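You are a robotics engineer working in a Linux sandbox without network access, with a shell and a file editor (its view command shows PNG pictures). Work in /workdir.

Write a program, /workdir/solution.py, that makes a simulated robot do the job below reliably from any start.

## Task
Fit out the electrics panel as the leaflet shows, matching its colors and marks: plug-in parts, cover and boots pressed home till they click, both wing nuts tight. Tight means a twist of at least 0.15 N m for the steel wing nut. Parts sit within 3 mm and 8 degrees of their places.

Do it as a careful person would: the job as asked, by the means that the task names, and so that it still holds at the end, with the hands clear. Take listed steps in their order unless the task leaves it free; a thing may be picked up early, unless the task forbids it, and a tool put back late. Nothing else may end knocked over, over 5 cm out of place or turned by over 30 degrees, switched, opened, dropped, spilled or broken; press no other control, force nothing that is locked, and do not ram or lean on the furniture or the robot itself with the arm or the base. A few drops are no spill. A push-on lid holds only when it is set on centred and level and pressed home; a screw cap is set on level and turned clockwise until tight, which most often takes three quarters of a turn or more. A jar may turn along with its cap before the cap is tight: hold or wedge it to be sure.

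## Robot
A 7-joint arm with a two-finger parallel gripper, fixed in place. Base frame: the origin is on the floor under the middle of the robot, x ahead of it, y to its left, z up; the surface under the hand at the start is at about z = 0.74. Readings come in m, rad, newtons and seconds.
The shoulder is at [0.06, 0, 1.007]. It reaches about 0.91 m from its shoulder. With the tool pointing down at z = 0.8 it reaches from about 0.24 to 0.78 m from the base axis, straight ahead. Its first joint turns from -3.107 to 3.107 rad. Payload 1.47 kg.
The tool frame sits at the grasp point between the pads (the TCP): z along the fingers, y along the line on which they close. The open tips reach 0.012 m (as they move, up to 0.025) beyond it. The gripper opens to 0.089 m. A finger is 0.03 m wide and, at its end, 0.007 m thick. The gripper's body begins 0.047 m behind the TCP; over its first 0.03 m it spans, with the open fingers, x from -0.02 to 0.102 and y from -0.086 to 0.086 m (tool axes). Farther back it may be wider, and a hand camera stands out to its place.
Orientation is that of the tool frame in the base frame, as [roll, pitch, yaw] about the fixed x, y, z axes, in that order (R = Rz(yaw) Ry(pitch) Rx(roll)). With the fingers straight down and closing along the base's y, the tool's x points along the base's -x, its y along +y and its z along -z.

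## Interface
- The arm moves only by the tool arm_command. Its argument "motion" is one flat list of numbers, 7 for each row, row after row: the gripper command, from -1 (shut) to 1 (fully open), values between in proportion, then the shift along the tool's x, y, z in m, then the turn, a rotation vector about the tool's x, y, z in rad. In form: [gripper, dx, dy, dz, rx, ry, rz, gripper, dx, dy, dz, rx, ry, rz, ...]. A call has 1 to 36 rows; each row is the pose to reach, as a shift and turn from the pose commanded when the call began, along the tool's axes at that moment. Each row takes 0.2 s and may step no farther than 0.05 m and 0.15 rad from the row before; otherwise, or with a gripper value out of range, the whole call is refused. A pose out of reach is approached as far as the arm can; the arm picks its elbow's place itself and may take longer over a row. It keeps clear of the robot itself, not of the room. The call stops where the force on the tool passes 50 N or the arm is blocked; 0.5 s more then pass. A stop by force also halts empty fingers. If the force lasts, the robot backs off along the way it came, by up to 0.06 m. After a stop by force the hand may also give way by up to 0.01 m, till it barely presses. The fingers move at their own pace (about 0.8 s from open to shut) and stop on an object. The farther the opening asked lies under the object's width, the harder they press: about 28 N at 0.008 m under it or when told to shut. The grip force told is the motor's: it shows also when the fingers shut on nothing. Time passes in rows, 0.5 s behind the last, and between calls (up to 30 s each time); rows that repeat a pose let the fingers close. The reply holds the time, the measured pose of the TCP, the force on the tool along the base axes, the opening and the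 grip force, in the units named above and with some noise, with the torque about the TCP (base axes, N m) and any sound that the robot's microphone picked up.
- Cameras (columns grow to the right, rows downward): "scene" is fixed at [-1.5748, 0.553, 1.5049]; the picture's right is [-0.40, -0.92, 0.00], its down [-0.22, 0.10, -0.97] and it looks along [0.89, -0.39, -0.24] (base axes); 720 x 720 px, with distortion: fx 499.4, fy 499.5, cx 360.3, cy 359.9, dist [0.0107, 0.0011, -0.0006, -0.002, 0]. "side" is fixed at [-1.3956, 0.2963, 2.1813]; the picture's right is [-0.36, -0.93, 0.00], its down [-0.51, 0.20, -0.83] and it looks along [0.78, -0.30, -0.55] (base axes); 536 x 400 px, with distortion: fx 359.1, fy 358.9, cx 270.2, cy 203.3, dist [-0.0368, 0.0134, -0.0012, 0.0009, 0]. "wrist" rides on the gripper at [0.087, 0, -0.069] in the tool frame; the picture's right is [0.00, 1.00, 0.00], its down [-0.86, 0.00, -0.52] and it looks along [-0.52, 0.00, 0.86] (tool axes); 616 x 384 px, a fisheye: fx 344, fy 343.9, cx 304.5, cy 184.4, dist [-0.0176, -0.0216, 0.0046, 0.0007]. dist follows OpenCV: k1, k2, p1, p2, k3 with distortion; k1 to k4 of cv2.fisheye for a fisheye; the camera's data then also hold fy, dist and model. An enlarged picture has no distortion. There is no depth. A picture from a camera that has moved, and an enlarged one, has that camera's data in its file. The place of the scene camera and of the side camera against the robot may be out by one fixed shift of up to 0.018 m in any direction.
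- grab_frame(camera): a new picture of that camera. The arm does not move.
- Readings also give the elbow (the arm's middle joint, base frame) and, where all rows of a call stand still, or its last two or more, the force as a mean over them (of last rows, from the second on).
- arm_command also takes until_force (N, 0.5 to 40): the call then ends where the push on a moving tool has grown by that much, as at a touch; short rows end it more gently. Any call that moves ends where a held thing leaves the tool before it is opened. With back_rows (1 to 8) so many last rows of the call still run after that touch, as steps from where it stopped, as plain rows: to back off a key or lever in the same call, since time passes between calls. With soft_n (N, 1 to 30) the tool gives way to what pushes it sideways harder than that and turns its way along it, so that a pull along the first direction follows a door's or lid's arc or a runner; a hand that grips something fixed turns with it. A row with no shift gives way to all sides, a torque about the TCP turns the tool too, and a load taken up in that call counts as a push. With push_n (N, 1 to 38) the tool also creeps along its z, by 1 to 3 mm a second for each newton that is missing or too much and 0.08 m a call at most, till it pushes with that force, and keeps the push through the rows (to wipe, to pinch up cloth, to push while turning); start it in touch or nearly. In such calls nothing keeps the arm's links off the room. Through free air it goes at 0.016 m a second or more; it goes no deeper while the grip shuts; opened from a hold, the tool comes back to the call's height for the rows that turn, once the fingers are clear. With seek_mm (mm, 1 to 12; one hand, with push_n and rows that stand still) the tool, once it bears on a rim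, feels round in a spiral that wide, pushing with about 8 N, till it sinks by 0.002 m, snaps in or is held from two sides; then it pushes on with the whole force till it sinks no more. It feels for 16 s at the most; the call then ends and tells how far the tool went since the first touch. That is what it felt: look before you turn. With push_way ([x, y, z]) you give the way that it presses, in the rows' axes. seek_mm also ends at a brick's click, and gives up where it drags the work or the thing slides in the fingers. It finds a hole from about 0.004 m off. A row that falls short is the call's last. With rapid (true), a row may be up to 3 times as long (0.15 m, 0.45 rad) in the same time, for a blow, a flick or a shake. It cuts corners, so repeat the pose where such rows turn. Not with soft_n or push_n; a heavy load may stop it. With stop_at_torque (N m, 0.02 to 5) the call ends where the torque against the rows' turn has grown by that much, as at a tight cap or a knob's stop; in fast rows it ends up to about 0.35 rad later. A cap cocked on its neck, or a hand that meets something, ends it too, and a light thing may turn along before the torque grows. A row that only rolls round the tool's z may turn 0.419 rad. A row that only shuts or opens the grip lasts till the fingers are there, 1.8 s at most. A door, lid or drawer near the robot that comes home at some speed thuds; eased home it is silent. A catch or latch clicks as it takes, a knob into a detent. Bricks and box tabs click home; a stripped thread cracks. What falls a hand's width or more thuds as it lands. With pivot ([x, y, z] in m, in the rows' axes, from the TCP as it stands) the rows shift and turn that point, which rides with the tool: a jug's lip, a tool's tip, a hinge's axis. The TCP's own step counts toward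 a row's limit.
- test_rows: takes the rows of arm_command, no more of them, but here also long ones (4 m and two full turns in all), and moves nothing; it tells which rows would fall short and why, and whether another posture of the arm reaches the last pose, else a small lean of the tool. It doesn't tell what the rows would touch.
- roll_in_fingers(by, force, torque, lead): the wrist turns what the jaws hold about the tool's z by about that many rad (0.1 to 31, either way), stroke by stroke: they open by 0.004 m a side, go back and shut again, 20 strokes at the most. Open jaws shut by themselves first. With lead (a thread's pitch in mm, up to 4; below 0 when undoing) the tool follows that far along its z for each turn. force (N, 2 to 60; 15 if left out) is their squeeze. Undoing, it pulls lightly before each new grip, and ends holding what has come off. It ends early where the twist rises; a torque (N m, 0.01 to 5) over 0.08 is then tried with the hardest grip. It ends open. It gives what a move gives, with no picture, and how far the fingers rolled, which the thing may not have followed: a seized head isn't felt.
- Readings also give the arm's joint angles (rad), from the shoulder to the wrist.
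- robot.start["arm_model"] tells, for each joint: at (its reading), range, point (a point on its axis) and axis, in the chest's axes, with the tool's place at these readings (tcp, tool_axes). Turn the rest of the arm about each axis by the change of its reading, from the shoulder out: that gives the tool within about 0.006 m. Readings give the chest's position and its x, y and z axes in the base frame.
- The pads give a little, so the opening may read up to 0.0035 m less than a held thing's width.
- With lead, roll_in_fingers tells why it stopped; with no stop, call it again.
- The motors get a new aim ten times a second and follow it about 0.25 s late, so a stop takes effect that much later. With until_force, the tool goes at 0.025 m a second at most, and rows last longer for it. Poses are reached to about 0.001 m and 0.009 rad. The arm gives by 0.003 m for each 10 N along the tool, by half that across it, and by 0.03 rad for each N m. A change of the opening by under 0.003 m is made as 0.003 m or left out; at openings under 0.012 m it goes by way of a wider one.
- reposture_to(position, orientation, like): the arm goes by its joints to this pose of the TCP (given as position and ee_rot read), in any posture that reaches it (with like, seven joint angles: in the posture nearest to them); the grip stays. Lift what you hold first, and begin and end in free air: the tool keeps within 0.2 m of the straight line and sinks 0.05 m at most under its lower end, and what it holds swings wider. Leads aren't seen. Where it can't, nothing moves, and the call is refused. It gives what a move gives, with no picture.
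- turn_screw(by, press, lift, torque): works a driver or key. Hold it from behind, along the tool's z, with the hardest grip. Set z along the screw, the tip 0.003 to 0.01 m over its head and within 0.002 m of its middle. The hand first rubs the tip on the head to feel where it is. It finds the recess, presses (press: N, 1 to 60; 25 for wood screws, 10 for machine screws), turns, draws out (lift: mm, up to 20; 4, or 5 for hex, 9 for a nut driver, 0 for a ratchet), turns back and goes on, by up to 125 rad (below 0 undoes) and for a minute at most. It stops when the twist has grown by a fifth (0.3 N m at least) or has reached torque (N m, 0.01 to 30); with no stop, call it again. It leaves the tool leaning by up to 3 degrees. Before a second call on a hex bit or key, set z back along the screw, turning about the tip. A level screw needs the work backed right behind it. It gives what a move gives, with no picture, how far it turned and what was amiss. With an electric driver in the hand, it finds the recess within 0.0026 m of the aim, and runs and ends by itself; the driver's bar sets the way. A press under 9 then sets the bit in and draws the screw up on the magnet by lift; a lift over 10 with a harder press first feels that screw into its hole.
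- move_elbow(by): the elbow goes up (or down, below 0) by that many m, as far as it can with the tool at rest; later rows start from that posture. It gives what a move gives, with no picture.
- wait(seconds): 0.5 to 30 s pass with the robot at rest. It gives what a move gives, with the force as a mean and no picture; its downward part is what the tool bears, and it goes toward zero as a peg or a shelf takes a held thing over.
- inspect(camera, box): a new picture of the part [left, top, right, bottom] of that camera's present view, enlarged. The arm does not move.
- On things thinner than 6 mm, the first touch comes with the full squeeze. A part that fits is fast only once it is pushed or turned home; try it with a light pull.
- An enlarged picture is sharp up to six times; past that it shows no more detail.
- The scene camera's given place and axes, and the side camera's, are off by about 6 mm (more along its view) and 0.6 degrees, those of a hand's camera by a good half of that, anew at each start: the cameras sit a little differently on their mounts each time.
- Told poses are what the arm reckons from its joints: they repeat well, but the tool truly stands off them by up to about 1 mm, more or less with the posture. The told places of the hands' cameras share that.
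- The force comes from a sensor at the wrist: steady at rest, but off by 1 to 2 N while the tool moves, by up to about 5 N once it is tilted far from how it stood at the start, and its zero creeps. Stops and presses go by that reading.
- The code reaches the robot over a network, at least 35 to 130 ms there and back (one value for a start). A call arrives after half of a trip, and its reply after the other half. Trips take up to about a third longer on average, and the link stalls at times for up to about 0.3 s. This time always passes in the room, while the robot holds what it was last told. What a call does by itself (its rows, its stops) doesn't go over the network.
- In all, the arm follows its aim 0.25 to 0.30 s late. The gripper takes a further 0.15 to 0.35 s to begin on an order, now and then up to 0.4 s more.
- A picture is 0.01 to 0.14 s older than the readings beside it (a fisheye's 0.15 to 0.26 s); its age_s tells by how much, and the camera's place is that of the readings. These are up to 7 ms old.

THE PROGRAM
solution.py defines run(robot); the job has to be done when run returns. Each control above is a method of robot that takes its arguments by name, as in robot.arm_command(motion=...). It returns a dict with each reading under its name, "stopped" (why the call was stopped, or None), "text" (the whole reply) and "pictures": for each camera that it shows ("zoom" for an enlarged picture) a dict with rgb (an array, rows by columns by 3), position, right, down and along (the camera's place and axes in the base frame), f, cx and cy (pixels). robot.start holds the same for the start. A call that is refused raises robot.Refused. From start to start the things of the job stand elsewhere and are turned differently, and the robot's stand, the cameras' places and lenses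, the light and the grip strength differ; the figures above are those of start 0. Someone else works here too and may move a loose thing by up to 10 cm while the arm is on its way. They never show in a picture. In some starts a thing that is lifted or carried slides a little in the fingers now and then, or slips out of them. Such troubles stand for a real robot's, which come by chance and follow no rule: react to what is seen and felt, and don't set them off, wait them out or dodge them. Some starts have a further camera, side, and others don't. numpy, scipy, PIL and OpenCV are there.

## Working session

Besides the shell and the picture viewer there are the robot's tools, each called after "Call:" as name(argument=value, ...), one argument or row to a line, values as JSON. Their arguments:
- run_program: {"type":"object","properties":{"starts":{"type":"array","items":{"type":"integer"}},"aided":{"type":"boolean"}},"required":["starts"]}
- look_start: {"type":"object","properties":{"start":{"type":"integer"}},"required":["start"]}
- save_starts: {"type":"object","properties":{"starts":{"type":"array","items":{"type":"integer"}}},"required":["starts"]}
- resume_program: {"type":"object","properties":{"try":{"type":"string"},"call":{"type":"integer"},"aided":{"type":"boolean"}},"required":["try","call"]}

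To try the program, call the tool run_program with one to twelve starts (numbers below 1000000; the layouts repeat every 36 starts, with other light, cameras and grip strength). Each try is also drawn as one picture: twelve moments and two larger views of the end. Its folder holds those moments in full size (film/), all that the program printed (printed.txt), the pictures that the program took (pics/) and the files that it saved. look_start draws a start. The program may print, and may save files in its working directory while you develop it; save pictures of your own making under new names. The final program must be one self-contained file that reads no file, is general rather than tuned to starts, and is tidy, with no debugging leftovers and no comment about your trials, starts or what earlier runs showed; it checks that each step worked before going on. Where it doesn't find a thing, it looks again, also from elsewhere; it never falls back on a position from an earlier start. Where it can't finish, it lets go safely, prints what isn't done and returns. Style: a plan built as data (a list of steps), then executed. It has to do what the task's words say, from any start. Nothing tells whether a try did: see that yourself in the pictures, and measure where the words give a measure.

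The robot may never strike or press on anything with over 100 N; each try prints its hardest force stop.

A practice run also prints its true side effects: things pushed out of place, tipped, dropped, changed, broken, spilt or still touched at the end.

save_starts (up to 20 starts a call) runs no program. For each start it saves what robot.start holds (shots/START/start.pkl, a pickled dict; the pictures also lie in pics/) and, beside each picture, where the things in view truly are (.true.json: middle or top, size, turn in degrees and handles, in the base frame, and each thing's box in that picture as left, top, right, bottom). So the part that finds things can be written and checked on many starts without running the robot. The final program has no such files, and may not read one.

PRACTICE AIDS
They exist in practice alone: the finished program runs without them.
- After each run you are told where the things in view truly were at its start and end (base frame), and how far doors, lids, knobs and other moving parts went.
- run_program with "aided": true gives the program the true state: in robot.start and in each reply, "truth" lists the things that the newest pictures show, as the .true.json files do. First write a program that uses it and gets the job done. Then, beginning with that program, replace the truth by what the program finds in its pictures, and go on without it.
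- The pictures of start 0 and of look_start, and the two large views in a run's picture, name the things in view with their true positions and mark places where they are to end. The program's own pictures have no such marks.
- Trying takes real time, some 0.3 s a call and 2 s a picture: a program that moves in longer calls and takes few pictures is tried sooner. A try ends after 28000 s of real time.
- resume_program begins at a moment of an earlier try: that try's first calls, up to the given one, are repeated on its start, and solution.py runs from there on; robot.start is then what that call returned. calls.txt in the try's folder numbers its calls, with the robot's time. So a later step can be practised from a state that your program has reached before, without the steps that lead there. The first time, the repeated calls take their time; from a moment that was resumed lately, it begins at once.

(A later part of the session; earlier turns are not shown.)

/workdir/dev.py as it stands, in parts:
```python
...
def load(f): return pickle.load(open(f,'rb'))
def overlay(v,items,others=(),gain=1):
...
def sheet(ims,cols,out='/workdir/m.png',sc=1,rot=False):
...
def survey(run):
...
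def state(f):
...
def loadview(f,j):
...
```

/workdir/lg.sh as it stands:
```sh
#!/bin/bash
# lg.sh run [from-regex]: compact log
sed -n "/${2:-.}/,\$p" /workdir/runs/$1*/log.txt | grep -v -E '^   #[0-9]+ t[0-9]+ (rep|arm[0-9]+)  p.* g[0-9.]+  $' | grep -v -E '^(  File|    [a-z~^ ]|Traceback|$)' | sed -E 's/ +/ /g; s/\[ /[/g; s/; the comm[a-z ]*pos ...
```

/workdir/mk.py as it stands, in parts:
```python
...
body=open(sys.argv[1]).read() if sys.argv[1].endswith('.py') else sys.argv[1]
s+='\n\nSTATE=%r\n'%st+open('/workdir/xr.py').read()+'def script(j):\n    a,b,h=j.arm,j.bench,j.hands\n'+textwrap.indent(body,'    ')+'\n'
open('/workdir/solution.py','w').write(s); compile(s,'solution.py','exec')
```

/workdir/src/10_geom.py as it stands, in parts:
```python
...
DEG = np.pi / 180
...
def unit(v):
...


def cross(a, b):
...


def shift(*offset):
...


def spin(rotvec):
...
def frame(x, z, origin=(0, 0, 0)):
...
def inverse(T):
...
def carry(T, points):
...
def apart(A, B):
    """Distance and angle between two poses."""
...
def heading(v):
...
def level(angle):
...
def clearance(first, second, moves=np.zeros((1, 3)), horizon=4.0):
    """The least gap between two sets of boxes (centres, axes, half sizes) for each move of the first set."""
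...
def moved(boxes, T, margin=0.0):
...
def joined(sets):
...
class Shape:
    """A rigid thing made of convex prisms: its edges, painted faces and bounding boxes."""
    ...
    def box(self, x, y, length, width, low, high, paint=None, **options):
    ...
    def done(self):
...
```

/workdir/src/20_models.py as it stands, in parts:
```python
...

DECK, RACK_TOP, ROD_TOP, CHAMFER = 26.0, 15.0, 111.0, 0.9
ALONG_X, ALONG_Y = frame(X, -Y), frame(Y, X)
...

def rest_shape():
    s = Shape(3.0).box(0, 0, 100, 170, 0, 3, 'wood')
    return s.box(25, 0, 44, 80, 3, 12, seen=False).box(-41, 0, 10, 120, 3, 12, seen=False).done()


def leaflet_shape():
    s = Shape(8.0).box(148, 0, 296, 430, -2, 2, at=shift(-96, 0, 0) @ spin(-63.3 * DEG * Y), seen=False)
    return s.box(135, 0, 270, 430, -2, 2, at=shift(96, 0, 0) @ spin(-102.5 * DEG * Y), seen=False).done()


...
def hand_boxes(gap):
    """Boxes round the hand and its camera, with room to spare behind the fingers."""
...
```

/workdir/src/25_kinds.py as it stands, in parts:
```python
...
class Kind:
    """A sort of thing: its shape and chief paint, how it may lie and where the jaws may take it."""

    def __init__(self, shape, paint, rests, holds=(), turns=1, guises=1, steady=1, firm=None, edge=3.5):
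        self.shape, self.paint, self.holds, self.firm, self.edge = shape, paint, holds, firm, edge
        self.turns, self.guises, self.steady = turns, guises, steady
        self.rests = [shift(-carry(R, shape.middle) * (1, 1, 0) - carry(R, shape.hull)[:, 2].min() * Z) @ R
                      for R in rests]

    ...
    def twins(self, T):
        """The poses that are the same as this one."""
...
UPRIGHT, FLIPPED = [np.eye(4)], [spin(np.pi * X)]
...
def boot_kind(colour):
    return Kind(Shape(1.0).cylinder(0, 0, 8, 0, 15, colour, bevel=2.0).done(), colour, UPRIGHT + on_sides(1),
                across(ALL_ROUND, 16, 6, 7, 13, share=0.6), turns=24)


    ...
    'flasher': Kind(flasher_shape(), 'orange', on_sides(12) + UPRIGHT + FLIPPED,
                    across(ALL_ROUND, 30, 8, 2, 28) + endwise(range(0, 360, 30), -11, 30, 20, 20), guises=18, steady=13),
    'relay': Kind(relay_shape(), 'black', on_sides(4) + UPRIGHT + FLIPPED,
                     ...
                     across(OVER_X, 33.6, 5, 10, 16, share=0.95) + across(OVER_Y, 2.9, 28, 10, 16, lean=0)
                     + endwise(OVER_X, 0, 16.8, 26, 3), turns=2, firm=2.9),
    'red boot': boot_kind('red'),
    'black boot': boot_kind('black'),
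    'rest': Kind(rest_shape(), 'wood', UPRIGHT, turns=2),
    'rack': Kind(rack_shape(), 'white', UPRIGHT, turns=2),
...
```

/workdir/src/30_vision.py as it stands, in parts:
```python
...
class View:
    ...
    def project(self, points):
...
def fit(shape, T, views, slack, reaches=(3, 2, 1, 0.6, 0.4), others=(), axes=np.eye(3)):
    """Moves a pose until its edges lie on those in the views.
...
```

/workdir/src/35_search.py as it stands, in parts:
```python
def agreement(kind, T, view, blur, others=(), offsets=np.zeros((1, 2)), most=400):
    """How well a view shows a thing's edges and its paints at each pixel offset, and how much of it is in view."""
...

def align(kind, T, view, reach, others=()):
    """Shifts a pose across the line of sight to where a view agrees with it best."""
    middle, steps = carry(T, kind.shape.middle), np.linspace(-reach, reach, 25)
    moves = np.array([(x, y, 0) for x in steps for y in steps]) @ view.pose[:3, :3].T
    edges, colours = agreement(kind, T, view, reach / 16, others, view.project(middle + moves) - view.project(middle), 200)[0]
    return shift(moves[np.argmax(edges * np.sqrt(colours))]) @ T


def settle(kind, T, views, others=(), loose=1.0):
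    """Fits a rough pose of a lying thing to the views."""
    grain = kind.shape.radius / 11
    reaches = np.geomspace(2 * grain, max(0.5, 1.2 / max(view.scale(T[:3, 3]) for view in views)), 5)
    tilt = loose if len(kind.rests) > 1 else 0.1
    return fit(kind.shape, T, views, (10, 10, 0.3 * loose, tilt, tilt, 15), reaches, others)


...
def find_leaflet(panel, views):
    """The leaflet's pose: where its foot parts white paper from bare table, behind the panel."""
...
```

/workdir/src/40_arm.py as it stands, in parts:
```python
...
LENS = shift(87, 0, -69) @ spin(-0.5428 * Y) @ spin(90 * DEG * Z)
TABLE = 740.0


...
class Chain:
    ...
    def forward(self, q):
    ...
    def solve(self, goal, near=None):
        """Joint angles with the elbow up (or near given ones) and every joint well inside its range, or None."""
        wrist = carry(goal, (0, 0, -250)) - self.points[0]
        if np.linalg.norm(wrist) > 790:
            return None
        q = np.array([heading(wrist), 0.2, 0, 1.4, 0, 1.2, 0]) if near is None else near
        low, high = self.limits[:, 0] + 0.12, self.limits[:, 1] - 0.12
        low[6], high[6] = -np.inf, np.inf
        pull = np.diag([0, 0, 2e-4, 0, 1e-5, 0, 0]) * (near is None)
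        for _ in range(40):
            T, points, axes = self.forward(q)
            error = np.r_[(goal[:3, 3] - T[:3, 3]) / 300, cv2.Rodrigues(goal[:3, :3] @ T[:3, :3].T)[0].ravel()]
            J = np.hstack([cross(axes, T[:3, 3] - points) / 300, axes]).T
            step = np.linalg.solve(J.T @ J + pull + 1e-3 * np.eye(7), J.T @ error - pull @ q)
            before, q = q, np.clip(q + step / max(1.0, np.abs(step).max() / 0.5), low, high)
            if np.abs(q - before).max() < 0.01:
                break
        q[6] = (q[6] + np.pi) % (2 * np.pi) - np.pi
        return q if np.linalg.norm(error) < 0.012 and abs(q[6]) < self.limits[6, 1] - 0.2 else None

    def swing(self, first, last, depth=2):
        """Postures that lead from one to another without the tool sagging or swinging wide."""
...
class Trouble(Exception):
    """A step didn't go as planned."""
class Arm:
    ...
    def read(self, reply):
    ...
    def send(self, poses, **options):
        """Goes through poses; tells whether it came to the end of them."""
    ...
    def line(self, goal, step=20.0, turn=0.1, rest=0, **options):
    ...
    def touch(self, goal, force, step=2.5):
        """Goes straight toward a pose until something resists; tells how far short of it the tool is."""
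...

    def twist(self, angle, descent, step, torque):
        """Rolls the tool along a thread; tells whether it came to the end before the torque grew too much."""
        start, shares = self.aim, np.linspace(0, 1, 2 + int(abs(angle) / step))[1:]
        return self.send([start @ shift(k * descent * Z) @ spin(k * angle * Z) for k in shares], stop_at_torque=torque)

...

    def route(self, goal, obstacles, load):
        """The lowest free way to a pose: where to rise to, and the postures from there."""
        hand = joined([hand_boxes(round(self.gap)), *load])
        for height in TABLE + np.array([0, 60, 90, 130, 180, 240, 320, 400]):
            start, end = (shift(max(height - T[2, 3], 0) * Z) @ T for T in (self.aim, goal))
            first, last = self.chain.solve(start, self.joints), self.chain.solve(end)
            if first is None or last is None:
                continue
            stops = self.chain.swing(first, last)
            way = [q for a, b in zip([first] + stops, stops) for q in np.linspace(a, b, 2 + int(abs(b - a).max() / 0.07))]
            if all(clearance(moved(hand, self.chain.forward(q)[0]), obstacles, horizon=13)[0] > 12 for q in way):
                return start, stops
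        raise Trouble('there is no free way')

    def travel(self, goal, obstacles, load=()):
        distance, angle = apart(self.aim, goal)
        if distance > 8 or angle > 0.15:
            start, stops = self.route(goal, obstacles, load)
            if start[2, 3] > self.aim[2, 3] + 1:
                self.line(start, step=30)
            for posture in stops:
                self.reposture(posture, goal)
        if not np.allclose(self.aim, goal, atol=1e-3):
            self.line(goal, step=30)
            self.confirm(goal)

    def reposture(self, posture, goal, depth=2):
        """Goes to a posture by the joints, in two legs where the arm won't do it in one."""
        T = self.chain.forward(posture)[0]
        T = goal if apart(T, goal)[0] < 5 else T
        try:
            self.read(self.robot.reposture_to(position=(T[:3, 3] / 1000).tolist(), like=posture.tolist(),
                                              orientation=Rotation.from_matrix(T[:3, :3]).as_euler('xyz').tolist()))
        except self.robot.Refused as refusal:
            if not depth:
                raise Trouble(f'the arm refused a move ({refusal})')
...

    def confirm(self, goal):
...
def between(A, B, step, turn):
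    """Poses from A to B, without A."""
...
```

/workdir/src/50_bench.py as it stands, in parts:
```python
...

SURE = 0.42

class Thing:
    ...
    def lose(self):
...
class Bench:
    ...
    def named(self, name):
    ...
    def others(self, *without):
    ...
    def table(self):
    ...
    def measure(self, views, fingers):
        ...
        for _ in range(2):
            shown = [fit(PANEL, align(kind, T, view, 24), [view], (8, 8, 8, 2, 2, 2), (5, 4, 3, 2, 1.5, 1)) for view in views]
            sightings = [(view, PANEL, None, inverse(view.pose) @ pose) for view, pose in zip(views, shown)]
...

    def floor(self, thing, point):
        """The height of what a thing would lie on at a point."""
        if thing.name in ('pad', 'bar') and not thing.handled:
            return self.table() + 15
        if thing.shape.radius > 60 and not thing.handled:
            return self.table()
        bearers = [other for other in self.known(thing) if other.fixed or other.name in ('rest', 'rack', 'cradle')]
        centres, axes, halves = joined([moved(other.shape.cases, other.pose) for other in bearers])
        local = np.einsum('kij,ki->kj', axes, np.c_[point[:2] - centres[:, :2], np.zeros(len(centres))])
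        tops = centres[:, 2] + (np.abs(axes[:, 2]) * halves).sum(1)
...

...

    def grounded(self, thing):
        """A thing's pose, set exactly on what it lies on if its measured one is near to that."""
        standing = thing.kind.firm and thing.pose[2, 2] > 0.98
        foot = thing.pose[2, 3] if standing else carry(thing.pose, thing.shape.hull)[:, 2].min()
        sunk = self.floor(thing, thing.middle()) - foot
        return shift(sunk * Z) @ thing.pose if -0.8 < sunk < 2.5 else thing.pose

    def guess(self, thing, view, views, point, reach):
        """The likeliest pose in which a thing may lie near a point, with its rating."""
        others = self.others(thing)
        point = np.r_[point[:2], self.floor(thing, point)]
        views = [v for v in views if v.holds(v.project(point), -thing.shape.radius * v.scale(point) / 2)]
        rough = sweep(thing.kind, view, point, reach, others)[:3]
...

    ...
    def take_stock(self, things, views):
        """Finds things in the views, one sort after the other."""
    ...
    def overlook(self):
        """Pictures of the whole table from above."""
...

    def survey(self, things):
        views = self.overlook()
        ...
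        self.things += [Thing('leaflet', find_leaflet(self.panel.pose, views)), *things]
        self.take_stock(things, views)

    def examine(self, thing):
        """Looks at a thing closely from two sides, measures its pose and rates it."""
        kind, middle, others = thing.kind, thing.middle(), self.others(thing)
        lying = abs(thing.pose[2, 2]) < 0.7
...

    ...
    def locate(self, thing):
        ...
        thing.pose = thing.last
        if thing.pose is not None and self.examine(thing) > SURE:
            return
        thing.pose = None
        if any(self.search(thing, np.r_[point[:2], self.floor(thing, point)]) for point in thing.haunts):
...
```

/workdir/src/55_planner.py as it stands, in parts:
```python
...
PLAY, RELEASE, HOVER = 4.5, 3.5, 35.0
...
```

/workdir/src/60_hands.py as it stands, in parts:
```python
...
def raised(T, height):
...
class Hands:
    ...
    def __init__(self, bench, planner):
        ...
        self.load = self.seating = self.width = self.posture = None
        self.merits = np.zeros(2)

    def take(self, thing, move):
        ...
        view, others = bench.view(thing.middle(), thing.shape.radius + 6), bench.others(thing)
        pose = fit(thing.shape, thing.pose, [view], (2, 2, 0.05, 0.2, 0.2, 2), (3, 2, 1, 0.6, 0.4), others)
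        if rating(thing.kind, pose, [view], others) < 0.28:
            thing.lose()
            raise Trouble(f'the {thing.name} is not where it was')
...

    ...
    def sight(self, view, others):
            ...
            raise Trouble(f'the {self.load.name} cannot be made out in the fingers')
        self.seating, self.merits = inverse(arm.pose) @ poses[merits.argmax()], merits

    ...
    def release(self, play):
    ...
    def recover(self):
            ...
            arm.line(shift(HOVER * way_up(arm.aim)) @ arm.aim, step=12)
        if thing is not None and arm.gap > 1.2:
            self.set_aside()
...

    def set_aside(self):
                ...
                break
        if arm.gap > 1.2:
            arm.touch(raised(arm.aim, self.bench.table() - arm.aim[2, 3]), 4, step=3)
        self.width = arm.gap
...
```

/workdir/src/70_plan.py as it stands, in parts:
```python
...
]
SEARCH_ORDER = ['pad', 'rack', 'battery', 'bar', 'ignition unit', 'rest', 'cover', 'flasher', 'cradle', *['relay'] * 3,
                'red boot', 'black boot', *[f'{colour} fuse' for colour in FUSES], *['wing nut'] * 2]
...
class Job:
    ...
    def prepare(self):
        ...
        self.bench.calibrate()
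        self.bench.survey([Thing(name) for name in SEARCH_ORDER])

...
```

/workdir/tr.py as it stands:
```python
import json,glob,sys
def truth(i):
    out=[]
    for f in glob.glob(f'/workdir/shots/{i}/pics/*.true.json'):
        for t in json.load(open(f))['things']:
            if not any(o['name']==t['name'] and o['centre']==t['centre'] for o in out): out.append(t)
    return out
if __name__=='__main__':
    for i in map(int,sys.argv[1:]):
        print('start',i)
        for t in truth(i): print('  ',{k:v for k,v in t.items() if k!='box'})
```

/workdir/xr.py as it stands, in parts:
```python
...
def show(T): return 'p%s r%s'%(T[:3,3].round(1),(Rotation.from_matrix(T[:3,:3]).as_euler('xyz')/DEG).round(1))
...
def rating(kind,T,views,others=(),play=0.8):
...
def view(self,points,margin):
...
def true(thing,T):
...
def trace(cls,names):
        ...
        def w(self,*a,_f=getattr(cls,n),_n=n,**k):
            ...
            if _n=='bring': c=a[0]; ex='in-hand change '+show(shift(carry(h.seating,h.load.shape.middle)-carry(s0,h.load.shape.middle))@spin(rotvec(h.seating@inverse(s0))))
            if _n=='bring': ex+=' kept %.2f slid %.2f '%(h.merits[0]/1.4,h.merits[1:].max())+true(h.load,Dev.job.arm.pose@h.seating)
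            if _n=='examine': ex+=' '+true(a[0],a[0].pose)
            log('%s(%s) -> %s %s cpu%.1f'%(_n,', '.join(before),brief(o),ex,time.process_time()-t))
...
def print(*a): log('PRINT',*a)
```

```bash
cd /workdir; ./lg.sh 043_start0 'after step 10' 175 | grep -v REFUSED | awk '/^ #/{n++; if(n>3) next} !/^ #/{n=0} {print}' | head -150
```

```text
=== snapshot 841 after step 10 white fuse t 1438 real 2034
examine(cover) -> 0.60 p[164.3 -48.1 0.1] r[-0.2 0.9 -4.6] TRUE[-1.1 -0.6 0.6] tilt0 cpu0.4
next_move(cover) -> move 0.2 w34 -> L0 p[-62. -59.5 18. ] r[0. 0. 0.] cpu0.2
 #853 t1459 arm6 {'until_force': 6} p[163.3 -46.3 29.4] F[-1. -0.4 -0.4] M[0.04 -0.18 0.05] g42.8 
take(cover) -> None pick L1 cpu0.2
bring() -> p[-62.6 -60.6 17. ] r[-0. -0. -0.1] in-hand change p[0.1 0.3 0.1] r[0.1 -0. 0.2] kept 0.22 slid 0.29 cpu1.4
 #863 t1475 arm10 {'until_force': 8} p[-62.4 -58. 55.6] F[-1.1 -0.8 -0.3] M[0.05 -0.15 0.03] g34.0 row 10: FORCE 
lower() -> 8.87 cpu0.0
 #866 t1480 arm10 {'until_force': 8} p[-61.6 -60. 56.2] F[-0.7 -0.2 -0.1] M[0.06 -0.13 0.03] g34.0 row 10: FORCE 
lower() -> 9.47 cpu0.0
 #869 t1485 arm10 {'until_force': 8} p[-62.3 -58.1 54.4] F[1.1 -1.5 -1. ] M[0.02 -0.2 0.03] g34.0 row 10: FORCE 
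lower() -> 7.67 cpu0.0
 #872 t1490 arm10 {'until_force': 8} p[-61.6 -58.8 55.8] F[-1. -2. 3.] M[0.12 -0.07 0.07] g34.0 row 10: FORCE 
lower() -> 9.07 cpu0.0
 #875 t1496 arm10 {'until_force': 8} p[-63. -59. 55.7] F[-1. -0.2 0.6] M[0.14 -0.13 0.01] g34.0 row 10: FORCE 
lower() -> 8.97 cpu0.0
 #878 t1500 arm10 {'until_force': 8} p[-61.1 -60.6 55.8] F[-0.4 -0.3 0.1] M[0.06 -0.1 0.04] g34.0 row 10: FORCE 
lower() -> 9.07 cpu0.0
 #881 t1505 arm10 {'until_force': 8} p[-61.7 -56.6 55.3] F[-0.3 -0.3 0.5] M[0. -0.17 0.04] g34.0 row 10: FORCE 
lower() -> 8.57 cpu0.0
 #884 t1510 arm10 {'until_force': 8} p[-62.3 -59.9 55.7] F[-1.6 -0.3 0.7] M[0.09 -0.1 0.05] g34.0 row 10: FORCE 
lower() -> 8.97 cpu0.0
 #887 t1515 arm10 {'until_force': 8} p[-61.9 -56.1 55.7] F[-1.6 -1.2 0.6] M[-0.05 -0.12 -0.04] g34.0 row 10: FORCE 
lower() -> 8.97 cpu0.0
PRINT trying again: the cover does not go in
 #893 t1528 arm19 {'until_force': 4} p[-139.3 382.2 30.5] F[-0.8 -0.7 -0.6] M[0.09 -0.14 0.05] g34.0 row 11: FORCE 
recover() -> None cpu0.1
examine(cover) -> 0.46 p[-142.6 380.8 -2. ] r[0.1 5.9 -4.6] TRUE[1. 0.2 3.7] tilt0 cpu0.3
next_move(cover) -> move 0.7 w34 -> L0 p[-62. -59.5 18. ] r[0. 0. 0.] cpu0.1
 #906 t1552 arm6 {'until_force': 6} p[-139.2 381.4 29. ] F[-0.5 -0.3 -0.1] M[0.04 -0.1 0.04] g43.2 
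take(cover) -> None pick L6 R5 cpu0.1
bring() -> p[-62.5 -60.4 17. ] r[0. 0. -0.1] in-hand change p[-0.1 0.2 -0.1] r[0.1 0. 0. ] kept 0.23 slid 0.31 cpu1.3
 #916 t1569 arm10 {'until_force': 8} p[-62.4 -60. 53.5] F[-0.7 -0.7 -0.4] M[0.11 -0.14 0.04] g34.0 row 10: FORCE 
lower() -> 5.30 cpu0.0
 #922 t1580 arm8 {'until_force': 4} p[-62.8 -61.7 67.7] F[-0.8 -0.8 0.2] M[0.09 -0.13 0.04] g0.0 row 7: FORCE 
 #928 t1588 arm2 p[-63. -61.5 66.2] F[-5.3 -5.5 19.5] M[-0.06 0. 0.03] g0.0 heard: snap
press(cover) -> True cpu0.1
=== snapshot 931 after step 11 cover t 1592 real 2199
examine(pad) -> 0.84 p[58.3 413.2 15.1] r[0.1 0.1 10.7] TRUE[-0.9 -0.5 0.8] tilt0 cpu0.4
next_move(pad) -> move 1.4 w57 -> L10d p[0. 95. 13.] r[0. 0. 180.] cpu0.2
 #943 t1612 arm6 {'until_force': 6} p[52.3 413. 39. ] F[-0.8 -0.7 0. ] M[0.09 -0.16 0.03] g65.5 
take(pad) -> None pick L10d cpu0.2
bring TROUBLE there is no free way
PRINT trying again: there is no free way
 #948 t1622 arm17 {'until_force': 4} p[-145. 379.4 25.7] F[-0.9 -1. 0.3] M[0.09 -0.16 0.03] g54.8 row 11: FORCE 
recover() -> None cpu0.0
examine(pad) -> 0.91 p[-139.8 380.9 0.6] r[0.1 0.2 11.7] TRUE[-0. -1.1 0.7] tilt0 cpu0.4
next_move(pad) -> move 1.4 w57 -> L0 p[0. 95. 13.] r[0. 0. 180.] cpu0.0
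 #962 t1644 arm6 {'until_force': 6} p[-150.5 379.5 23.2] F[-0.8 -0.2 -0.2] M[0.03 -0.16 0.03] g66.8 
take(pad) -> None pick L0 cpu0.2
bring() -> p[-0.5 94.1 6. ] r[0. -0. -180.] in-hand change p[0.1 -0.2 0.1] r[0. -0. 0.1] kept 0.32 slid 0.40 TRUE[-0.5 -0.4 1. ] tilt0 cpu1.2
 #972 t1662 arm5 {'until_force': 8} p[9.2 94.5 36. ] F[-0.5 -0.6 -0.4] M[0.08 -0.1 0.04] g54.8 
lower() -> 6.94 cpu0.0
examine(pad) -> 0.84 p[-1. 94.1 6.4] r[-0. -0.2 -179.1] TRUE[-0.5 -0.2 0.4] tilt0 cpu0.3
=== snapshot 980 after step 12 pad t 1673 real 2281
examine(battery) -> 0.62 p[-95.5 223.7 0.4] r[0.1 0.1 40.1] TRUE[-1.1 -0.7 0.2] tilt0 cpu0.5
next_move(battery) -> move 0.2 w58 -> L0 p[-0. 95. 11.] r[0. 0. 0.] cpu0.1
 #993 t1693 arm6 {'until_force': 6} p[-97.8 222.1 76.6] F[-0.7 -0.6 -0.2] M[0.08 -0.13 0.04] g66.8 
take(battery) -> None pick L0 cpu0.2
bring() -> p[-0.4 94.1 12. ] r[-0. -0. 0.] in-hand change p[0.4 -0. 0.4] r[-0. 0. -0.1] kept 0.40 slid 0.43 TRUE[-0.7 0.2 1.2] tilt0 cpu1.3
 #1003 t1710 arm6 {'until_force': 8} p[-3.1 94.4 88.2] F[-0.3 -0.5 -4. ] M[0.02 -0.06 0.05] g58.0 
lower() -> -0.48 cpu0.0
examine(battery) -> 0.64 p[-0.3 95. 12.4] r[0. 0.1 0.3] TRUE[-0.3 -1.2 -0.1] tilt0 cpu0.5
=== snapshot 1012 after step 13 battery t 1722 real 2330
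examine(bar) -> 0.89 p[72.3 348.4 11.3] r[0.1 0.1 11.3] TRUE[-1.5 -1.4 4.5] tilt0 cpu0.4
next_move TROUBLE there is no way to grip the bar
PRINT trying again: there is no way to grip the bar
recover() -> None cpu0.0
examine(bar) -> 0.91 p[72.1 348.2 11.6] r[0.1 0.2 11.3] TRUE[-1.5 -1.1 4.2] tilt0 cpu0.3
next_move TROUBLE there is no way to grip the bar
PRINT trying again: there is no way to grip the bar
recover() -> None cpu0.0
examine(bar) -> 0.90 p[72.1 348.4 11.3] r[0.1 0.2 11.3] TRUE[-1.4 -1.2 4.5] tilt0 cpu0.3
next_move TROUBLE there is no way to grip the bar
PRINT trying again: there is no way to grip the bar
recover() -> None cpu0.0
examine(bar) -> 0.89 p[72.1 348.2 11.3] r[0.1 0.2 11.3] TRUE[-1.5 -1.1 4.5] tilt0 cpu0.3
next_move TROUBLE there is no way to grip the bar
PRINT trying again: there is no way to grip the bar
recover() -> None cpu0.0
STEP FAILED 14 bar it went wrong 4 times
PRINT FAILED 14 bar
=== snapshot 1036 after step 14 bar t 1766 real 2370
examine(wing nut) -> 0.63 p[-176.3 -0.5 7. ] r[89.5 -0.9 151.6] TRUE[-0.2 -0.6 0.2] tilt90 cpu0.3
next_move(wing nut) -> move 2.6 w34 -> L70u p[-6.6 -79.4 51. ] r[0. -0. 180.] cpu0.6
 #1049 t1787 arm6 {'until_force': 6} p[-171.4 7.7 29.5] F[-0.7 -0.8 0. ] M[0.1 -0.15 0.09] g42.8 
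take(wing nut) -> None pick L19d cpu0.1
bring() -> p[-7.3 -79.9 51. ] r[0. -0. -180.] in-hand change p[0. 0. 0.] r[0. 0. -0.] kept 0.26 slid 0.27 TRUE[-0.7 -2.2 0. ] tilt17 cpu0.9
 #1059 t1802 arm4 {'until_force': 3} p[-7.1 -102.7 62.3] F[-0.4 0.6 -1.2] M[0.13 0.1 0.05] g33.3 row 4: FORCE 
lower() -> 1.78 cpu0.0
examine(wing nut) -> 0.53 p[-9.6 -80.7 51.1] r[-0.7 0. -179.2] TRUE[-1.4 -0.7 1.3] tilt0 cpu0.4
next_move(wing nut) -> move 0.5 w3 -> L0 p[70. 95. 103.] r[0. 0. 180.] cpu0.0
 #1075 t1828 arm6 {'until_force': 6} p[-10. -81.2 85.2] F[-0.8 -0.3 -0.1] M[0.03 -0.15 0.04] g11.5 
take(wing nut) -> None pick L1 cpu0.1
bring() -> p[68.9 95.3 103. ] r[-0. 0. 0.] in-hand change p[0. 0. 0.] r[0. 0. 0.] kept 0.26 slid 0.27 TRUE[-0.1 0.5 0.7] tilt0 cpu0.6
 #1085 t1843 arm5 {'until_force': 8} p[68.6 94.6 143.3] F[1.1 1.3 -3.2] M[0.06 -0.15 0.05] g2.7 row 4: FORCE 
lower() -> 5.90 cpu0.0
 #1088 t1851 arm22 {'stop_at_torque': 0.25} p[69. 94.1 143.5] F[1.3 -1.9 2.2] M[0.05 -0.17 0.04] g2.7 
 #1091 t1859 arm19 {'stop_at_torque': 0.25} p[69.5 94.6 149.9] F[-0.7 -0.5 -0.3] M[0.06 -0.15 0.03] g2.7 
 #1094 t1867 arm22 {'stop_at_torque': 0.25} p[69.5 94.4 143.7] F[1. -1.5 -0.4] M[0.05 -0.12 0.06] g2.7 
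start() -> True cpu0.1
 #1099 t1876 arm9 {'stop_at_torque': 0.4} p[68.8 95. 144.6] F[-0.8 -0.5 -0.2] M[0.07 -0.16 0.02] g46.0 
 #1101 t1882 arm13 {'stop_at_torque': 0.25} p[70. 94.8 144.7] F[1.1 2. 0.2] M[0.26 -0.16 0.06] g3.2 
 #1104 t1887 arm9 {'stop_at_torque': 0.4} p[69.1 94.8 144.2] F[-0.7 -0.4 -0.1] M[0.05 -0.14 0.03] g46.0 
=== snapshot 1138 after step 15 wing nut t 1962 real 2575
examine(wing nut) -> 0.66 p[144.1 252.3 6.6] r[91.7 0.3 29.9] TRUE[0.8 -0.4 0.2] tilt90 cpu0.5
next_move(wing nut) -> move 3.9 w17 -> L10u p[-6.9 -26. 57.5] r[90. 0. -0.] cpu4.0
 #1150 t1986 arm6 {'until_force': 6} p[147.6 243.2 28.6] F[-0.5 -0.7 -0.1] M[0.09 -0.13 0.01] g26.0 
take(wing nut) -> None pick L10u cpu0.2
bring() -> p[-6.9 -27.1 57.6] r[90. 0. -0.1] in-hand change p[0.1 0.2 0. ] r[0. 0. 0.] kept 0.43 slid 0.47 TRUE[-1.6 -0.4 1. ] tilt89 cpu1.2
 #1160 t2001 arm4 {'until_force': 3} p[-9.7 -35.4 80.5] F[-1. -1.1 0.6] M[0.13 -0.16 0.03] g16.8 row 4: FORCE 
lower() -> 0.16 cpu0.0
examine(wing nut) -> 0.73 p[-6.5 -26.9 57.9] r[91.9 15.9 0.3] TRUE[-0.6 -0.3 0.2] tilt90 cpu0.4
next_move(wing nut) -> move 3.3 w34 -> L20d p[-6.9 -34.4 51. ] r[-0. -0. -90.] cpu0.6
 #1175 t2025 arm6 {'until_force': 6} p[-1.9 -55.6 73.7] F[-0.3 0.4 -1.5] M[0.09 0.11 0.04] g43.2 
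take(wing nut) -> None pick L72u R-15 cpu0.2
bring() -> p[-7. -35.4 51. ] r[-0. -0. -90.1] in-hand change p[0.2 -0. 0.2] r[-0. -0. 0.] kept 0.51 slid 0.53 TRUE[-0.7 -0.9 0.4] tilt2 cpu1.1
 #1186 t2042 arm4 {'until_force': 3} p[10.1 -35.3 79.8] F[-0.8 -0.1 0.2] M[0.02 -0.17 0.06] g34.0 row 4: FORCE 
lower() -> 0.38 cpu0.0
examine(wing nut) -> 0.50 p[-8.1 -35.7 51.1] r[-0.6 -0.7 -89.4] TRUE[-0.6 -0. 1.3] tilt0 cpu0.4
next_move(wing nut) -> move 0.5 w3 -> L0 p[-70. 95. 103.] r[0. 0. 180.] cpu0.0
 #1200 t2061 arm6 {'until_force': 6} p[-7.9 -34.5 85.5] F[-0.7 -0.7 0. ] M[0.08 -0.15 0.03] g11.5 
take(wing nut) -> None pick L1 cpu0.1
bring() -> p[-70.6 94.4 103. ] r[-0. -0. 0.] in-hand change p[0. 0. 0.] r[0. 0. 0.] kept 0.51 slid 0.53 TRUE[-0.4 0.6 -1.7] tilt1 cpu0.8
 #1210 t2074 arm5 {'until_force': 8} p[-70.9 94. 146.1] F[-0.4 -0.8 0.2] M[0.07 -0.17 0.01] g3.2 row 3: FORCE 
lower() -> 8.70 cpu0.0
 #1213 t2080 arm5 {'until_force': 8} p[-71.2 94. 146.1] F[-0.1 -1.2 0.3] M[0.11 -0.17 0.02] g2.7 row 4: FORCE 
lower() -> 8.70 cpu0.0
 #1216 t2084 arm5 {'until_force': 8} p[-69. 94.6 148.3] F[-0.8 -0.7 -0.2] M[0.09 -0.17 0.02] g2.7 row 4: FORCE 
lower() -> 10.90 cpu0.0
 #1219 t2087 arm5 {'until_force': 8} p[-71.2 93.8 146.7] F[-3.6 -0.5 0.3] M[0.06 -0.11 0.05] g2.7 row 4: FORCE 
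lower() -> 9.30 cpu0.0
 #1222 t2091 arm5 {'until_force': 8} p[-71. 94. 147.1] F[0.3 -4.3 0.8] M[0.02 -0.16 0.01] g2.7 row 2: FORCE 
lower() -> 9.70 cpu0.0
 #1225 t2095 arm5 {'until_force': 8} p[-72.3 93.9 147.6] F[0.1 2.4 -0.8] M[0.11 -0.16 0.01] g2.7 row 2: FORCE 
lower() -> 10.20 cpu0.0
 #1228 t2099 arm5 {'until_force': 8} p[-68.2 95.5 149.6] F[-0.9 -0.4 0.5] M[0.03 -0.17 0.03] g2.7 row 3: FORCE 
lower() -> 12.20 cpu0.0
 #1231 t2103 arm5 {'until_force': 8} p[-72. 94.2 148.2] F[2.1 -0.6 0.1] M[0.09 -0.25 0.01] g2.7 row 3: FORCE 
lower() -> 10.80 cpu0.0
 #1234 t2107 arm5 {'until_force': 8} p[-70.2 93.8 148.8] F[-1.9 -1.5 0.7] M[0.07 -0.2 0.04] g2.7 row 3: FORCE 
lower() -> 11.40 cpu0.0
PRINT trying again: the wing nut does not go in
 #1238 t2117 arm20 {'until_force': 4} p[-140.7 300.6 39.7] F[-0.9 -0.9 0.5] M[0.1 -0.15 0.03] g2.7 row 9: FORCE 
recover() -> None cpu0.0
examine(wing nut) -> 0.40 p[-140.6 301.1 0.5] r[-0.6 1.3 -88.6] TRUE[-0.8 -0.8 1.4] tilt0 cpu0.4
examine(wing nut) -> 0.42 p[-140.7 301.1 0.5] r[0.5 -1.2 91.4] TRUE[-0.7 -0.7 1.4] tilt0 cpu0.4
search(wing nut) -> True cpu3.9
next_move(wing nut) -> move 0.5 w3 -> L0 p[-70. 95. 103.] r[0. 0. 180.] cpu0.0
 #1264 t2164 arm6 {'until_force': 6} p[-140.4 299.3 35. ] F[-0.9 -0.4 -0.3] M[0.05 -0.19 0.02] g12.0 
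```

```bash
cd /workdir; cat > ed.py <<'E'
def sub(f,a,b,n=1):
    f=glob.glob('/workdir/src/%s*.py'%f)[0] if f.isdigit() else f
    s=open(f).read(); assert a in s,(f,a); open(f,'w').write(s.replace(a,b) if n==0 else s.replace(a,b,n))
def cut(f,a,b,new):
    f=glob.glob('/workdir/src/%s*.py'%f)[0] if f.isdigit() else f
    s=open(f).read(); i=s.index(a); k=s.index(b,i) if b else len(s); open(f,'w').write(s[:i]+new+s[k:])
import glob
E
python3 - <<'E'
exec(open('/workdir/ed.py').read())
sub('40',"TABLE = 740.0\n","TABLE, MAST = 740.0, np.array([-95.0, 160.0])\n")
sub('40',"""        return q if np.linalg.norm(error) < 0.012 and abs(q[6]) < self.limits[6, 1] - 0.2 else None
""","""        return q if np.linalg.norm(error) < 0.012 and abs(q[6]) < self.limits[6, 1] - 0.2 and self.free(points) else None

    @staticmethod
    def free(points):
        \"\"\"Whether the elbow keeps clear of the camera mast on the robot's stand.\"\"\"
        return np.linalg.norm(points[3, :2] - MAST) > 85

    def above(self, T, height, near=None):
        \"\"\"A pose at a height over another, drawn toward the middle of the arm's reach if need be, and its posture.\"\"\"
        outward = (T[:3, 3] - self.points[0]) * (1, 1, 0)
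        inward = unit(outward) * np.sign(450 - np.linalg.norm(outward))
        rise = max(height - T[2, 3], 0)
        for share in (0, 0.3, 0.6, 1) if rise else (0,):
            pose = shift(rise * Z + share * min(rise, 150) * inward) @ T
            posture = self.solve(pose, near)
            if posture is not None:
                return pose, posture
        return T, near
""")
cut('40',"    def route(self","    def reposture(",'''    def route(self, goal, obstacles, load):
        """The lowest free way to a pose: where to rise to, and the postures from there."""
        chain, hand = self.chain, joined([hand_boxes(round(self.gap)), *load])
        for height in TABLE + np.array([0, 60, 90, 130, 180, 240, 320, 400]):
            (start, first), (end, last) = chain.above(self.aim, height, self.joints), chain.above(goal, height)
            if last is None:
                continue
            stops = chain.swing(first, last)
            way = (chain.forward(q) for a, b in zip([first] + stops, stops)
                   for q in np.linspace(a, b, 2 + int(abs(b - a).max() / 0.07)))
            slants = [T for A, B in ((self.aim, start), (goal, end)) if np.linalg.norm((A - B)[:2, 3]) > 1
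                      for T in between(A, B, 12, 1)]
            if all(chain.free(points) and clearance(moved(hand, T), obstacles, horizon=13)[0] > 12 for T, points, _ in way) \\
                    and all(clearance(moved(hand, T), obstacles)[0] > 2 for T in slants):
                return start, stops
        raise Trouble('there is no free way')

    def travel(self, goal, obstacles, load=()):
        distance, angle = apart(self.aim, goal)
        if distance > 8 or angle > 0.15:
            start, stops = self.route(goal, obstacles, load)
            if start[2, 3] > self.aim[2, 3] + 1:
                self.line(start, step=30)
                self.confirm(start)
            for posture in stops:
                self.reposture(posture, goal)
        if not np.allclose(self.aim, goal, atol=1e-3):
            self.line(goal, step=30)
            self.confirm(goal)

''')
sub('40',"    def twist(self,",'''    def seek(self, force):
        """Feels round on a rim for the hole below."""
        self.send([self.aim] * 2, push_n=force, seek_mm=4, push_way=(-self.aim[2, :3]).tolist())
        self.aim = self.pose

    def twist(self,''')
# search: horizontal align
cut('35','def align(','def settle(','''def align(kind, T, view, reach, others=()):
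    """Shifts a pose on the level to where a view agrees with it best."""
    middle, steps = carry(T, kind.shape.middle), np.linspace(-reach, reach, 25)
    moves = np.array([(x, y, 0) for x in steps for y in steps])
    edges, colours = agreement(kind, T, view, reach / 16, others, view.project(middle + moves) - view.project(middle), 200)[0]
    return shift(moves[np.argmax(edges * np.sqrt(colours))]) @ T


''')
sub('50',"align(kind, T, view, 24)","align(kind, T, view, 28)")
cut('50',"    def grounded(","    def guess(",'''    def grounded(self, thing):
        """A thing's pose, set level and exactly on what it lies on if its measured one is near to that."""
        T, middle, up = thing.pose, thing.middle(), thing.pose[2, :3]
        flat = unit(up * (np.abs(up) == np.abs(up).max()))
        flat = unit(up * (1, 1, 0)) if thing.kind.rolls and not flat[2] else flat
        if flat @ up > np.cos(9 * DEG):
            T = shift(middle) @ spin(cross(T[:3, :3] @ flat, Z)) @ shift(-middle) @ T
        standing = thing.kind.firm and T[2, 2] > 0.98
        sunk = self.floor(thing, middle) - (T[2, 3] if standing else carry(T, thing.shape.hull)[:, 2].min())
        return shift(sunk * Z) @ T if -4 < sunk < (3 if thing.handled else 8) else T

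''')
sub('25',"firm=None, edge=3.5):","firm=None, edge=3.5, rolls=False):")
sub('25',"self.turns, self.guises, self.steady = turns, guises, steady","self.turns, self.guises, self.steady, self.rolls = turns, guises, steady, rolls")
sub('25',"share=0.6), turns=24)","share=0.6), turns=24, rolls=True)")
sub('25',"guises=18, steady=13)","guises=18, steady=13,\n                    rolls=True)")
sub('25',"turns=2, firm=2.9)","turns=2, firm=2.9, rolls=True)")
sub('50',"""        self.take_stock(things, views)
""","""        self.take_stock(things, views)
        rest, pad = self.named('rest'), self.named('pad')
        if rest.pose is not None and pad.pose is not None:
            rest.pose = max(rest.kind.twins(rest.pose), key=lambda T: (inverse(T) @ pad.pose)[0, 3])
""")
sub('50',"if thing.pose is not None and self.examine(thing) > SURE:\n            return\n","if thing.pose is not None and self.examine(thing) > (LIKELY if thing.handled else SURE):\n            return\n")
sub('50',"SURE = 0.42","SURE, LIKELY = 0.42, 0.35")
sub('60',"""        self.merits = np.zeros(2)
""","")
sub('60',"self.seating, self.merits = inverse(arm.pose) @ poses[merits.argmax()], merits","self.seating = inverse(arm.pose) @ poses[merits.argmax()]")
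sub('60',"""        pose = fit(thing.shape, thing.pose, [view], (2, 2, 0.05, 0.2, 0.2, 2), (3, 2, 1, 0.6, 0.4), others)
        if rating(thing.kind, pose, [view], others) < 0.28:
""","""        poses = [fit(thing.shape, T, [view], (2, 2, 0.05, 0.2, 0.2, 3), (3, 2, 1, 0.6, 0.4), others)
                 for T in (thing.pose, align(thing.kind, thing.pose, view, 5, others))]
        merit, pose = max(((rating(thing.kind, T, [view], others), T) for T in poses), key=lambda item: item[0])
        if merit < 0.28:
""")
sub('60',"if thing is not None and arm.gap > 1.2:","if thing is not None and arm.gripping():")
sub('60',"        if arm.gap > 1.2:\n            arm.touch","        if arm.gripping():\n            arm.touch")
sub('40',"    def route(self",'''    def gripping(self):
        return self.gap > max(self.opening, 0) + 1.3

    def route(self''')
sub('60',"""        if arm.gripping():
            arm.touch(raised(arm.aim, self.bench.table() - arm.aim[2, 3]), 4, step=3)
        self.width = arm.gap
        self.release(PLAY)
        thing.lose()
""","""        if arm.gripping():
            arm.touch(raised(arm.aim, self.bench.table() - arm.aim[2, 3]), 4, step=3)
        self.width = arm.gap
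        self.release(PLAY)
        thing.lose()
""")
sub('/workdir/xr.py',"ex+=' kept %.2f slid %.2f '%(h.merits[0]/1.4,h.merits[1:].max())+true(","ex+=' '+true(")
E
cat > t30.py <<'E'
exec(open('dev.py').read())
j=state('runs/043_start0/state52.pkl'); b=j.bench
for n in ('rest','pad','bar'): print(n,show(inverse(b.named('rest').pose)@b.named(n).pose))
j=state('runs/043_start9/state54.pkl'); b=j.bench
for n in ('rest','pad','bar'): print(n,show(inverse(b.named('rest').pose)@b.named(n).pose))
E
python3 t30.py; python3 t28.py | cut -c1-170 | head -5; cat /tmp/smoke/fake.py
```

```text
rest p=[0. 0. 0.] r=[0. 0. 0.]
pad p=[18.26 -0.67 16.04] r=[  0.    -0.   -92.38]
bar p=[-47.64   0.98  13.27] r=[  0.   -0.  -92.3]
rest p=[0. 0. 0.] r=[0. 0. 0.]
pad p=[20.8  -0.15 14.61] r=[  0.    -0.01 -90.1 ]
bar p=[-45.75  -0.12  10.58] r=[ 0.    0.01 89.96]
043_start9 p=[-1.45 -1.06  2.09] r=[-0.32 -0.34  0.37] p=[418.84  17.86 739.88] r=[-0.01  0.12 -0.11] [0.79 0.77 0.79 0.81] old [0.74 0.01] 3.6s [0. 0. 0. 0.]
043_start0 p=[-0.51  0.78 -3.36] r=[ 0.17  0.23 -0.06] p=[391.45 416.   739.23] r=[-0.04 -0.15 44.74] [0.77 0.77 0.75 0.78] old [0. 0.] 3.0s [0. 0. 0. 0.]
runs/013_start1 p=[ 0.63  1.66 -1.41] r=[ 0.04  0.15 -0.12] p=[470.91 -32.77 740.21] r=[-0.08 -0.13  0.09] [0.73 0.7  0.72 0.75] old [0.01 0.  ] 3.3s [0. 0.]
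runs/013_start10 p=[-0.48  0.38 -6.55] r=[-0.07  0.32 -0.31] p=[426.61 379.41 740.84] r=[-0.07 -0.1  45.24] [0.74 0.73 0.73 0.71] old [0.02 0.  ] 3.0s [0. 0.]
runs/013_start11 p=[-0.72  0.98 -2.73] r=[-0.09 -0.11 -0.43] p=[532.01 344.09 740.35] r=[-0.09 -0.2  45.01] [0.76 0.72 0.75 0.74] old [0.06 0.  ] 3.0s [0.01 0.01]
import pickle,runpy,numpy as np
from scipy.spatial.transform import Rotation
st=pickle.load(open('/workdir/shots/0/start.pkl','rb'))
class R:
    class Refused(Exception): pass
    start=st; last=dict(st)
    def reposture_to(s,position,orientation,like): s.last=dict(s.last,position=position,ee_rot=orientation,stopped=None); s.last['joint angles']=like; return s.last
    def wait(s,seconds): return s.last
    def arm_command(s,**k): return dict(s.last,stopped=None)
    def inspect(s,**k): raise KeyError('no pictures in the smoke test')
runpy.run_path('/workdir/solution.py')['run'](R())
```

```bash
cd /workdir; ls runs/043_start0/v10[0-3]*.pkl runs/043_start0/v093*.pkl; cat > t30.py <<'E'
exec(open('dev.py').read())
j=state('runs/043_start0/state1036.pkl'); b=j.bench; r=b.named('rest')
V=[loadview(f,j) for f in sorted(glob.glob('runs/043_start0/v10[1-3]*.pkl'))[1:3]]
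print(show(inverse(r.pose)@b.named('bar').pose))
ims=[overlay(v,[(r.shape,r.pose)]) for v in V]
T=fit(r.shape,align(r.kind,r.pose,V[0],10),V,(5,5,1,.3,.3,3),others=b.others(r)); print(show(inverse(r.pose)@T),show(inverse(T)@b.named('bar').pose))
ims+=[overlay(v,[(r.shape,T)]) for v in V]
sheet(ims,2,sc=.9,rot=True)
E
python3 t30.py; python3 - <<'E'
from tr import *
import json,glob
for f in glob.glob('/workdir/runs/013_start1/survey.pkl'):
    import pickle; D=pickle.load(open(f,'rb'))
    print([t for t in D['truth'] if 'rest' in t['name'] or 'pad' in t['name'] or 'bar' in t['name']][:5])
E
```

```text
runs/043_start0/v0934.pkl
runs/043_start0/v0937.pkl
runs/043_start0/v1000.pkl
runs/043_start0/v1001.pkl
runs/043_start0/v1009.pkl
runs/043_start0/v1012.pkl
runs/043_start0/v1015.pkl
runs/043_start0/v1018.pkl
runs/043_start0/v1021.pkl
runs/043_start0/v1024.pkl
runs/043_start0/v1027.pkl
runs/043_start0/v1030.pkl
runs/043_start0/v1033.pkl
runs/043_start0/v1036.pkl
runs/043_start0/v1039.pkl
p=[-48.3    1.1   11.21] r=[  0.     0.02 -92.33]
p=[-5.65 -0.07  0.7 ] r=[-0.13  0.07 -2.41] p=[-42.67  -0.65  10.46] r=[  0.07   0.15 -89.92]
[{'name': 'battery pad', 'centre': [0.507, 0.358, 0.758], 'size': [0.057, 0.111, 0.006], 'yaw': -92.0, 'tilt': 0, 'foot_top_z': [0.755, 0.761]}, {'name': 'hold-down bar', 'centre': [0.504, 0.292, 0.758], 'size': [0.018, 0.164, 0.006], 'yaw': -92.0, 'tilt': 0, 'foot_top_z': [0.755, 0.761]}, {'name': 'battery pad', 'centre': [0.507, 0.358, 0.758], 'size': [0.057, 0.111, 0.006], 'yaw': -92.0, 'tilt': 0, 'foot_top_z': [0.755, 0.761]}, {'name': 'hold-down bar', 'centre': [0.504, 0.292, 0.758], 'size': [0.018, 0.164, 0.006], 'yaw': -92.0, 'tilt': 0, 'foot_top_z': [0.755, 0.761]}, {'name': 'battery pad', 'centre': [0.507, 0.358, 0.758], 'size': [0.057, 0.111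, 0.006], 'yaw': -92.0, 'tilt': 0, 'foot_top_z': [0.755, 0.761]}]
```

View /workdir/m.png

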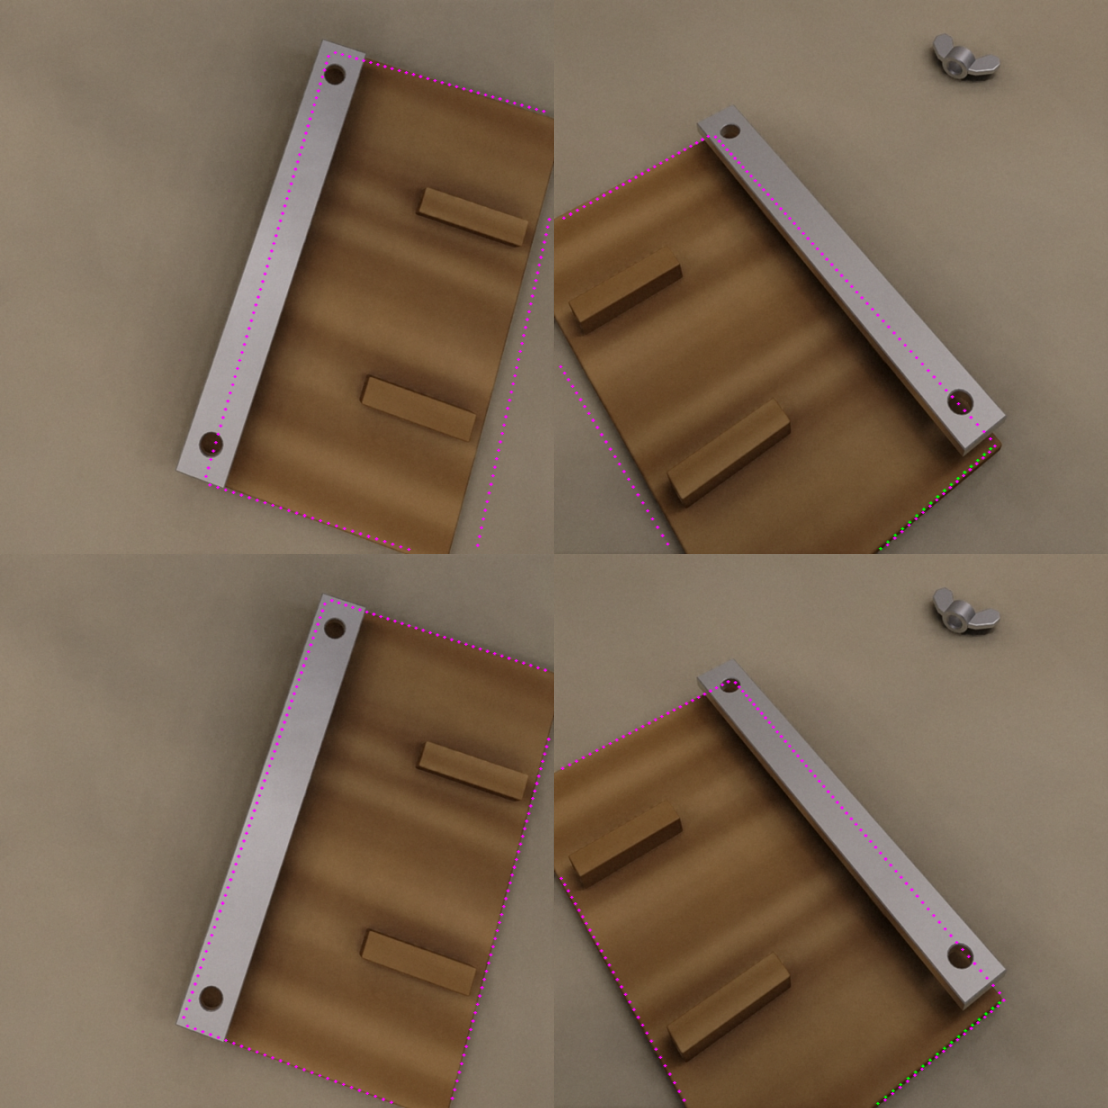

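```bash
cd /workdir; python3 - <<'E'
exec(open('/workdir/ed.py').read())
cut('20',"def rest_shape","def leaflet_shape",'''def rest_shape():
    s = Shape(9.0).box(-24, 0, 100, 170, 0, 3, seen=False)
    return s.box(0, 0, 44, 80, 3, RIB, seen=False).box(-66, 0, 8, 120, 3, RIB, seen=False).done()


''')
sub('20',"DECK, RACK_TOP, ROD_TOP, CHAMFER = 26.0, 15.0, 111.0, 0.9","DECK, RACK_TOP, RIB, ROD_TOP, CHAMFER = 26.0, 15.0, 15.0, 111.0, 0.9")
sub('25',"'rest': Kind(rest_shape(), 'wood', UPRIGHT, turns=2)","'rest': Kind(rest_shape(), 'wood', UPRIGHT)")
sub('70',"'ignition unit', 'rest', 'cover'","'ignition unit', 'cover'")
cut('50',"    def survey(","    def examine(",'''    def survey(self, names):
        views, things = self.overlook(), [Thing(name) for name in names]
        self.tint = np.median([view.tint for view in views], axis=0)
        for view in views:
            view.tint = self.tint
        self.things = [self.panel, Thing('leaflet', find_leaflet(self.panel.pose, views)), Thing('rest'), *things]
        self.take_stock(things, views)
        pad, bar = self.named('pad').pose, self.named('bar').pose
        if pad is None or bar is None:
            raise Trouble('the pad and the bar are not to be seen')
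        side = np.sign(pad[:3, 1] @ (pad - bar)[:3, 3])
        self.named('rest').pose = frame(level(heading(side * pad[:3, 1])), Z, np.r_[pad[:2, 3], self.table()])

''')
sub('70',"self.bench.survey([Thing(name) for name in SEARCH_ORDER])","self.bench.survey(SEARCH_ORDER)")
sub('50',"""        if thing.name in ('pad', 'bar') and not thing.handled:
            return self.table() + 15
        if thing.shape.radius > 60 and not thing.handled:
            return self.table()
""","""        if thing.shape.radius > 60 and not thing.handled:
            rest = self.named('rest').pose
            on_rest = rest is None or np.linalg.norm(carry(rest, (-30, 0, 0))[:2] - point[:2]) < 50
            return self.table() + RIB * (on_rest and thing.name in ('pad', 'bar'))
""")
E
grep -n "floor(" src/*.py
```

```text
src/50_bench.py:113:    def floor(self, thing, point):
src/50_bench.py:127:        rise = point[2] - self.floor(thing, np.zeros(3))
src/50_bench.py:130:            if self.floor(thing, spot) + rise > spot[2]:
src/50_bench.py:142:        sunk = self.floor(thing, middle) - (T[2, 3] if standing else carry(T, thing.shape.hull)[:, 2].min())
src/50_bench.py:148:        point = np.r_[point[:2], self.floor(thing, point)]
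src/50_bench.py:157:        top = self.floor(thing, np.zeros(3)) + carry(kind.rests[0], kind.shape.hull)[:, 2].max() * 0.8
src/50_bench.py:255:        if any(self.search(thing, np.r_[point[:2], self.floor(thing, point)]) for point in thing.haunts):
```

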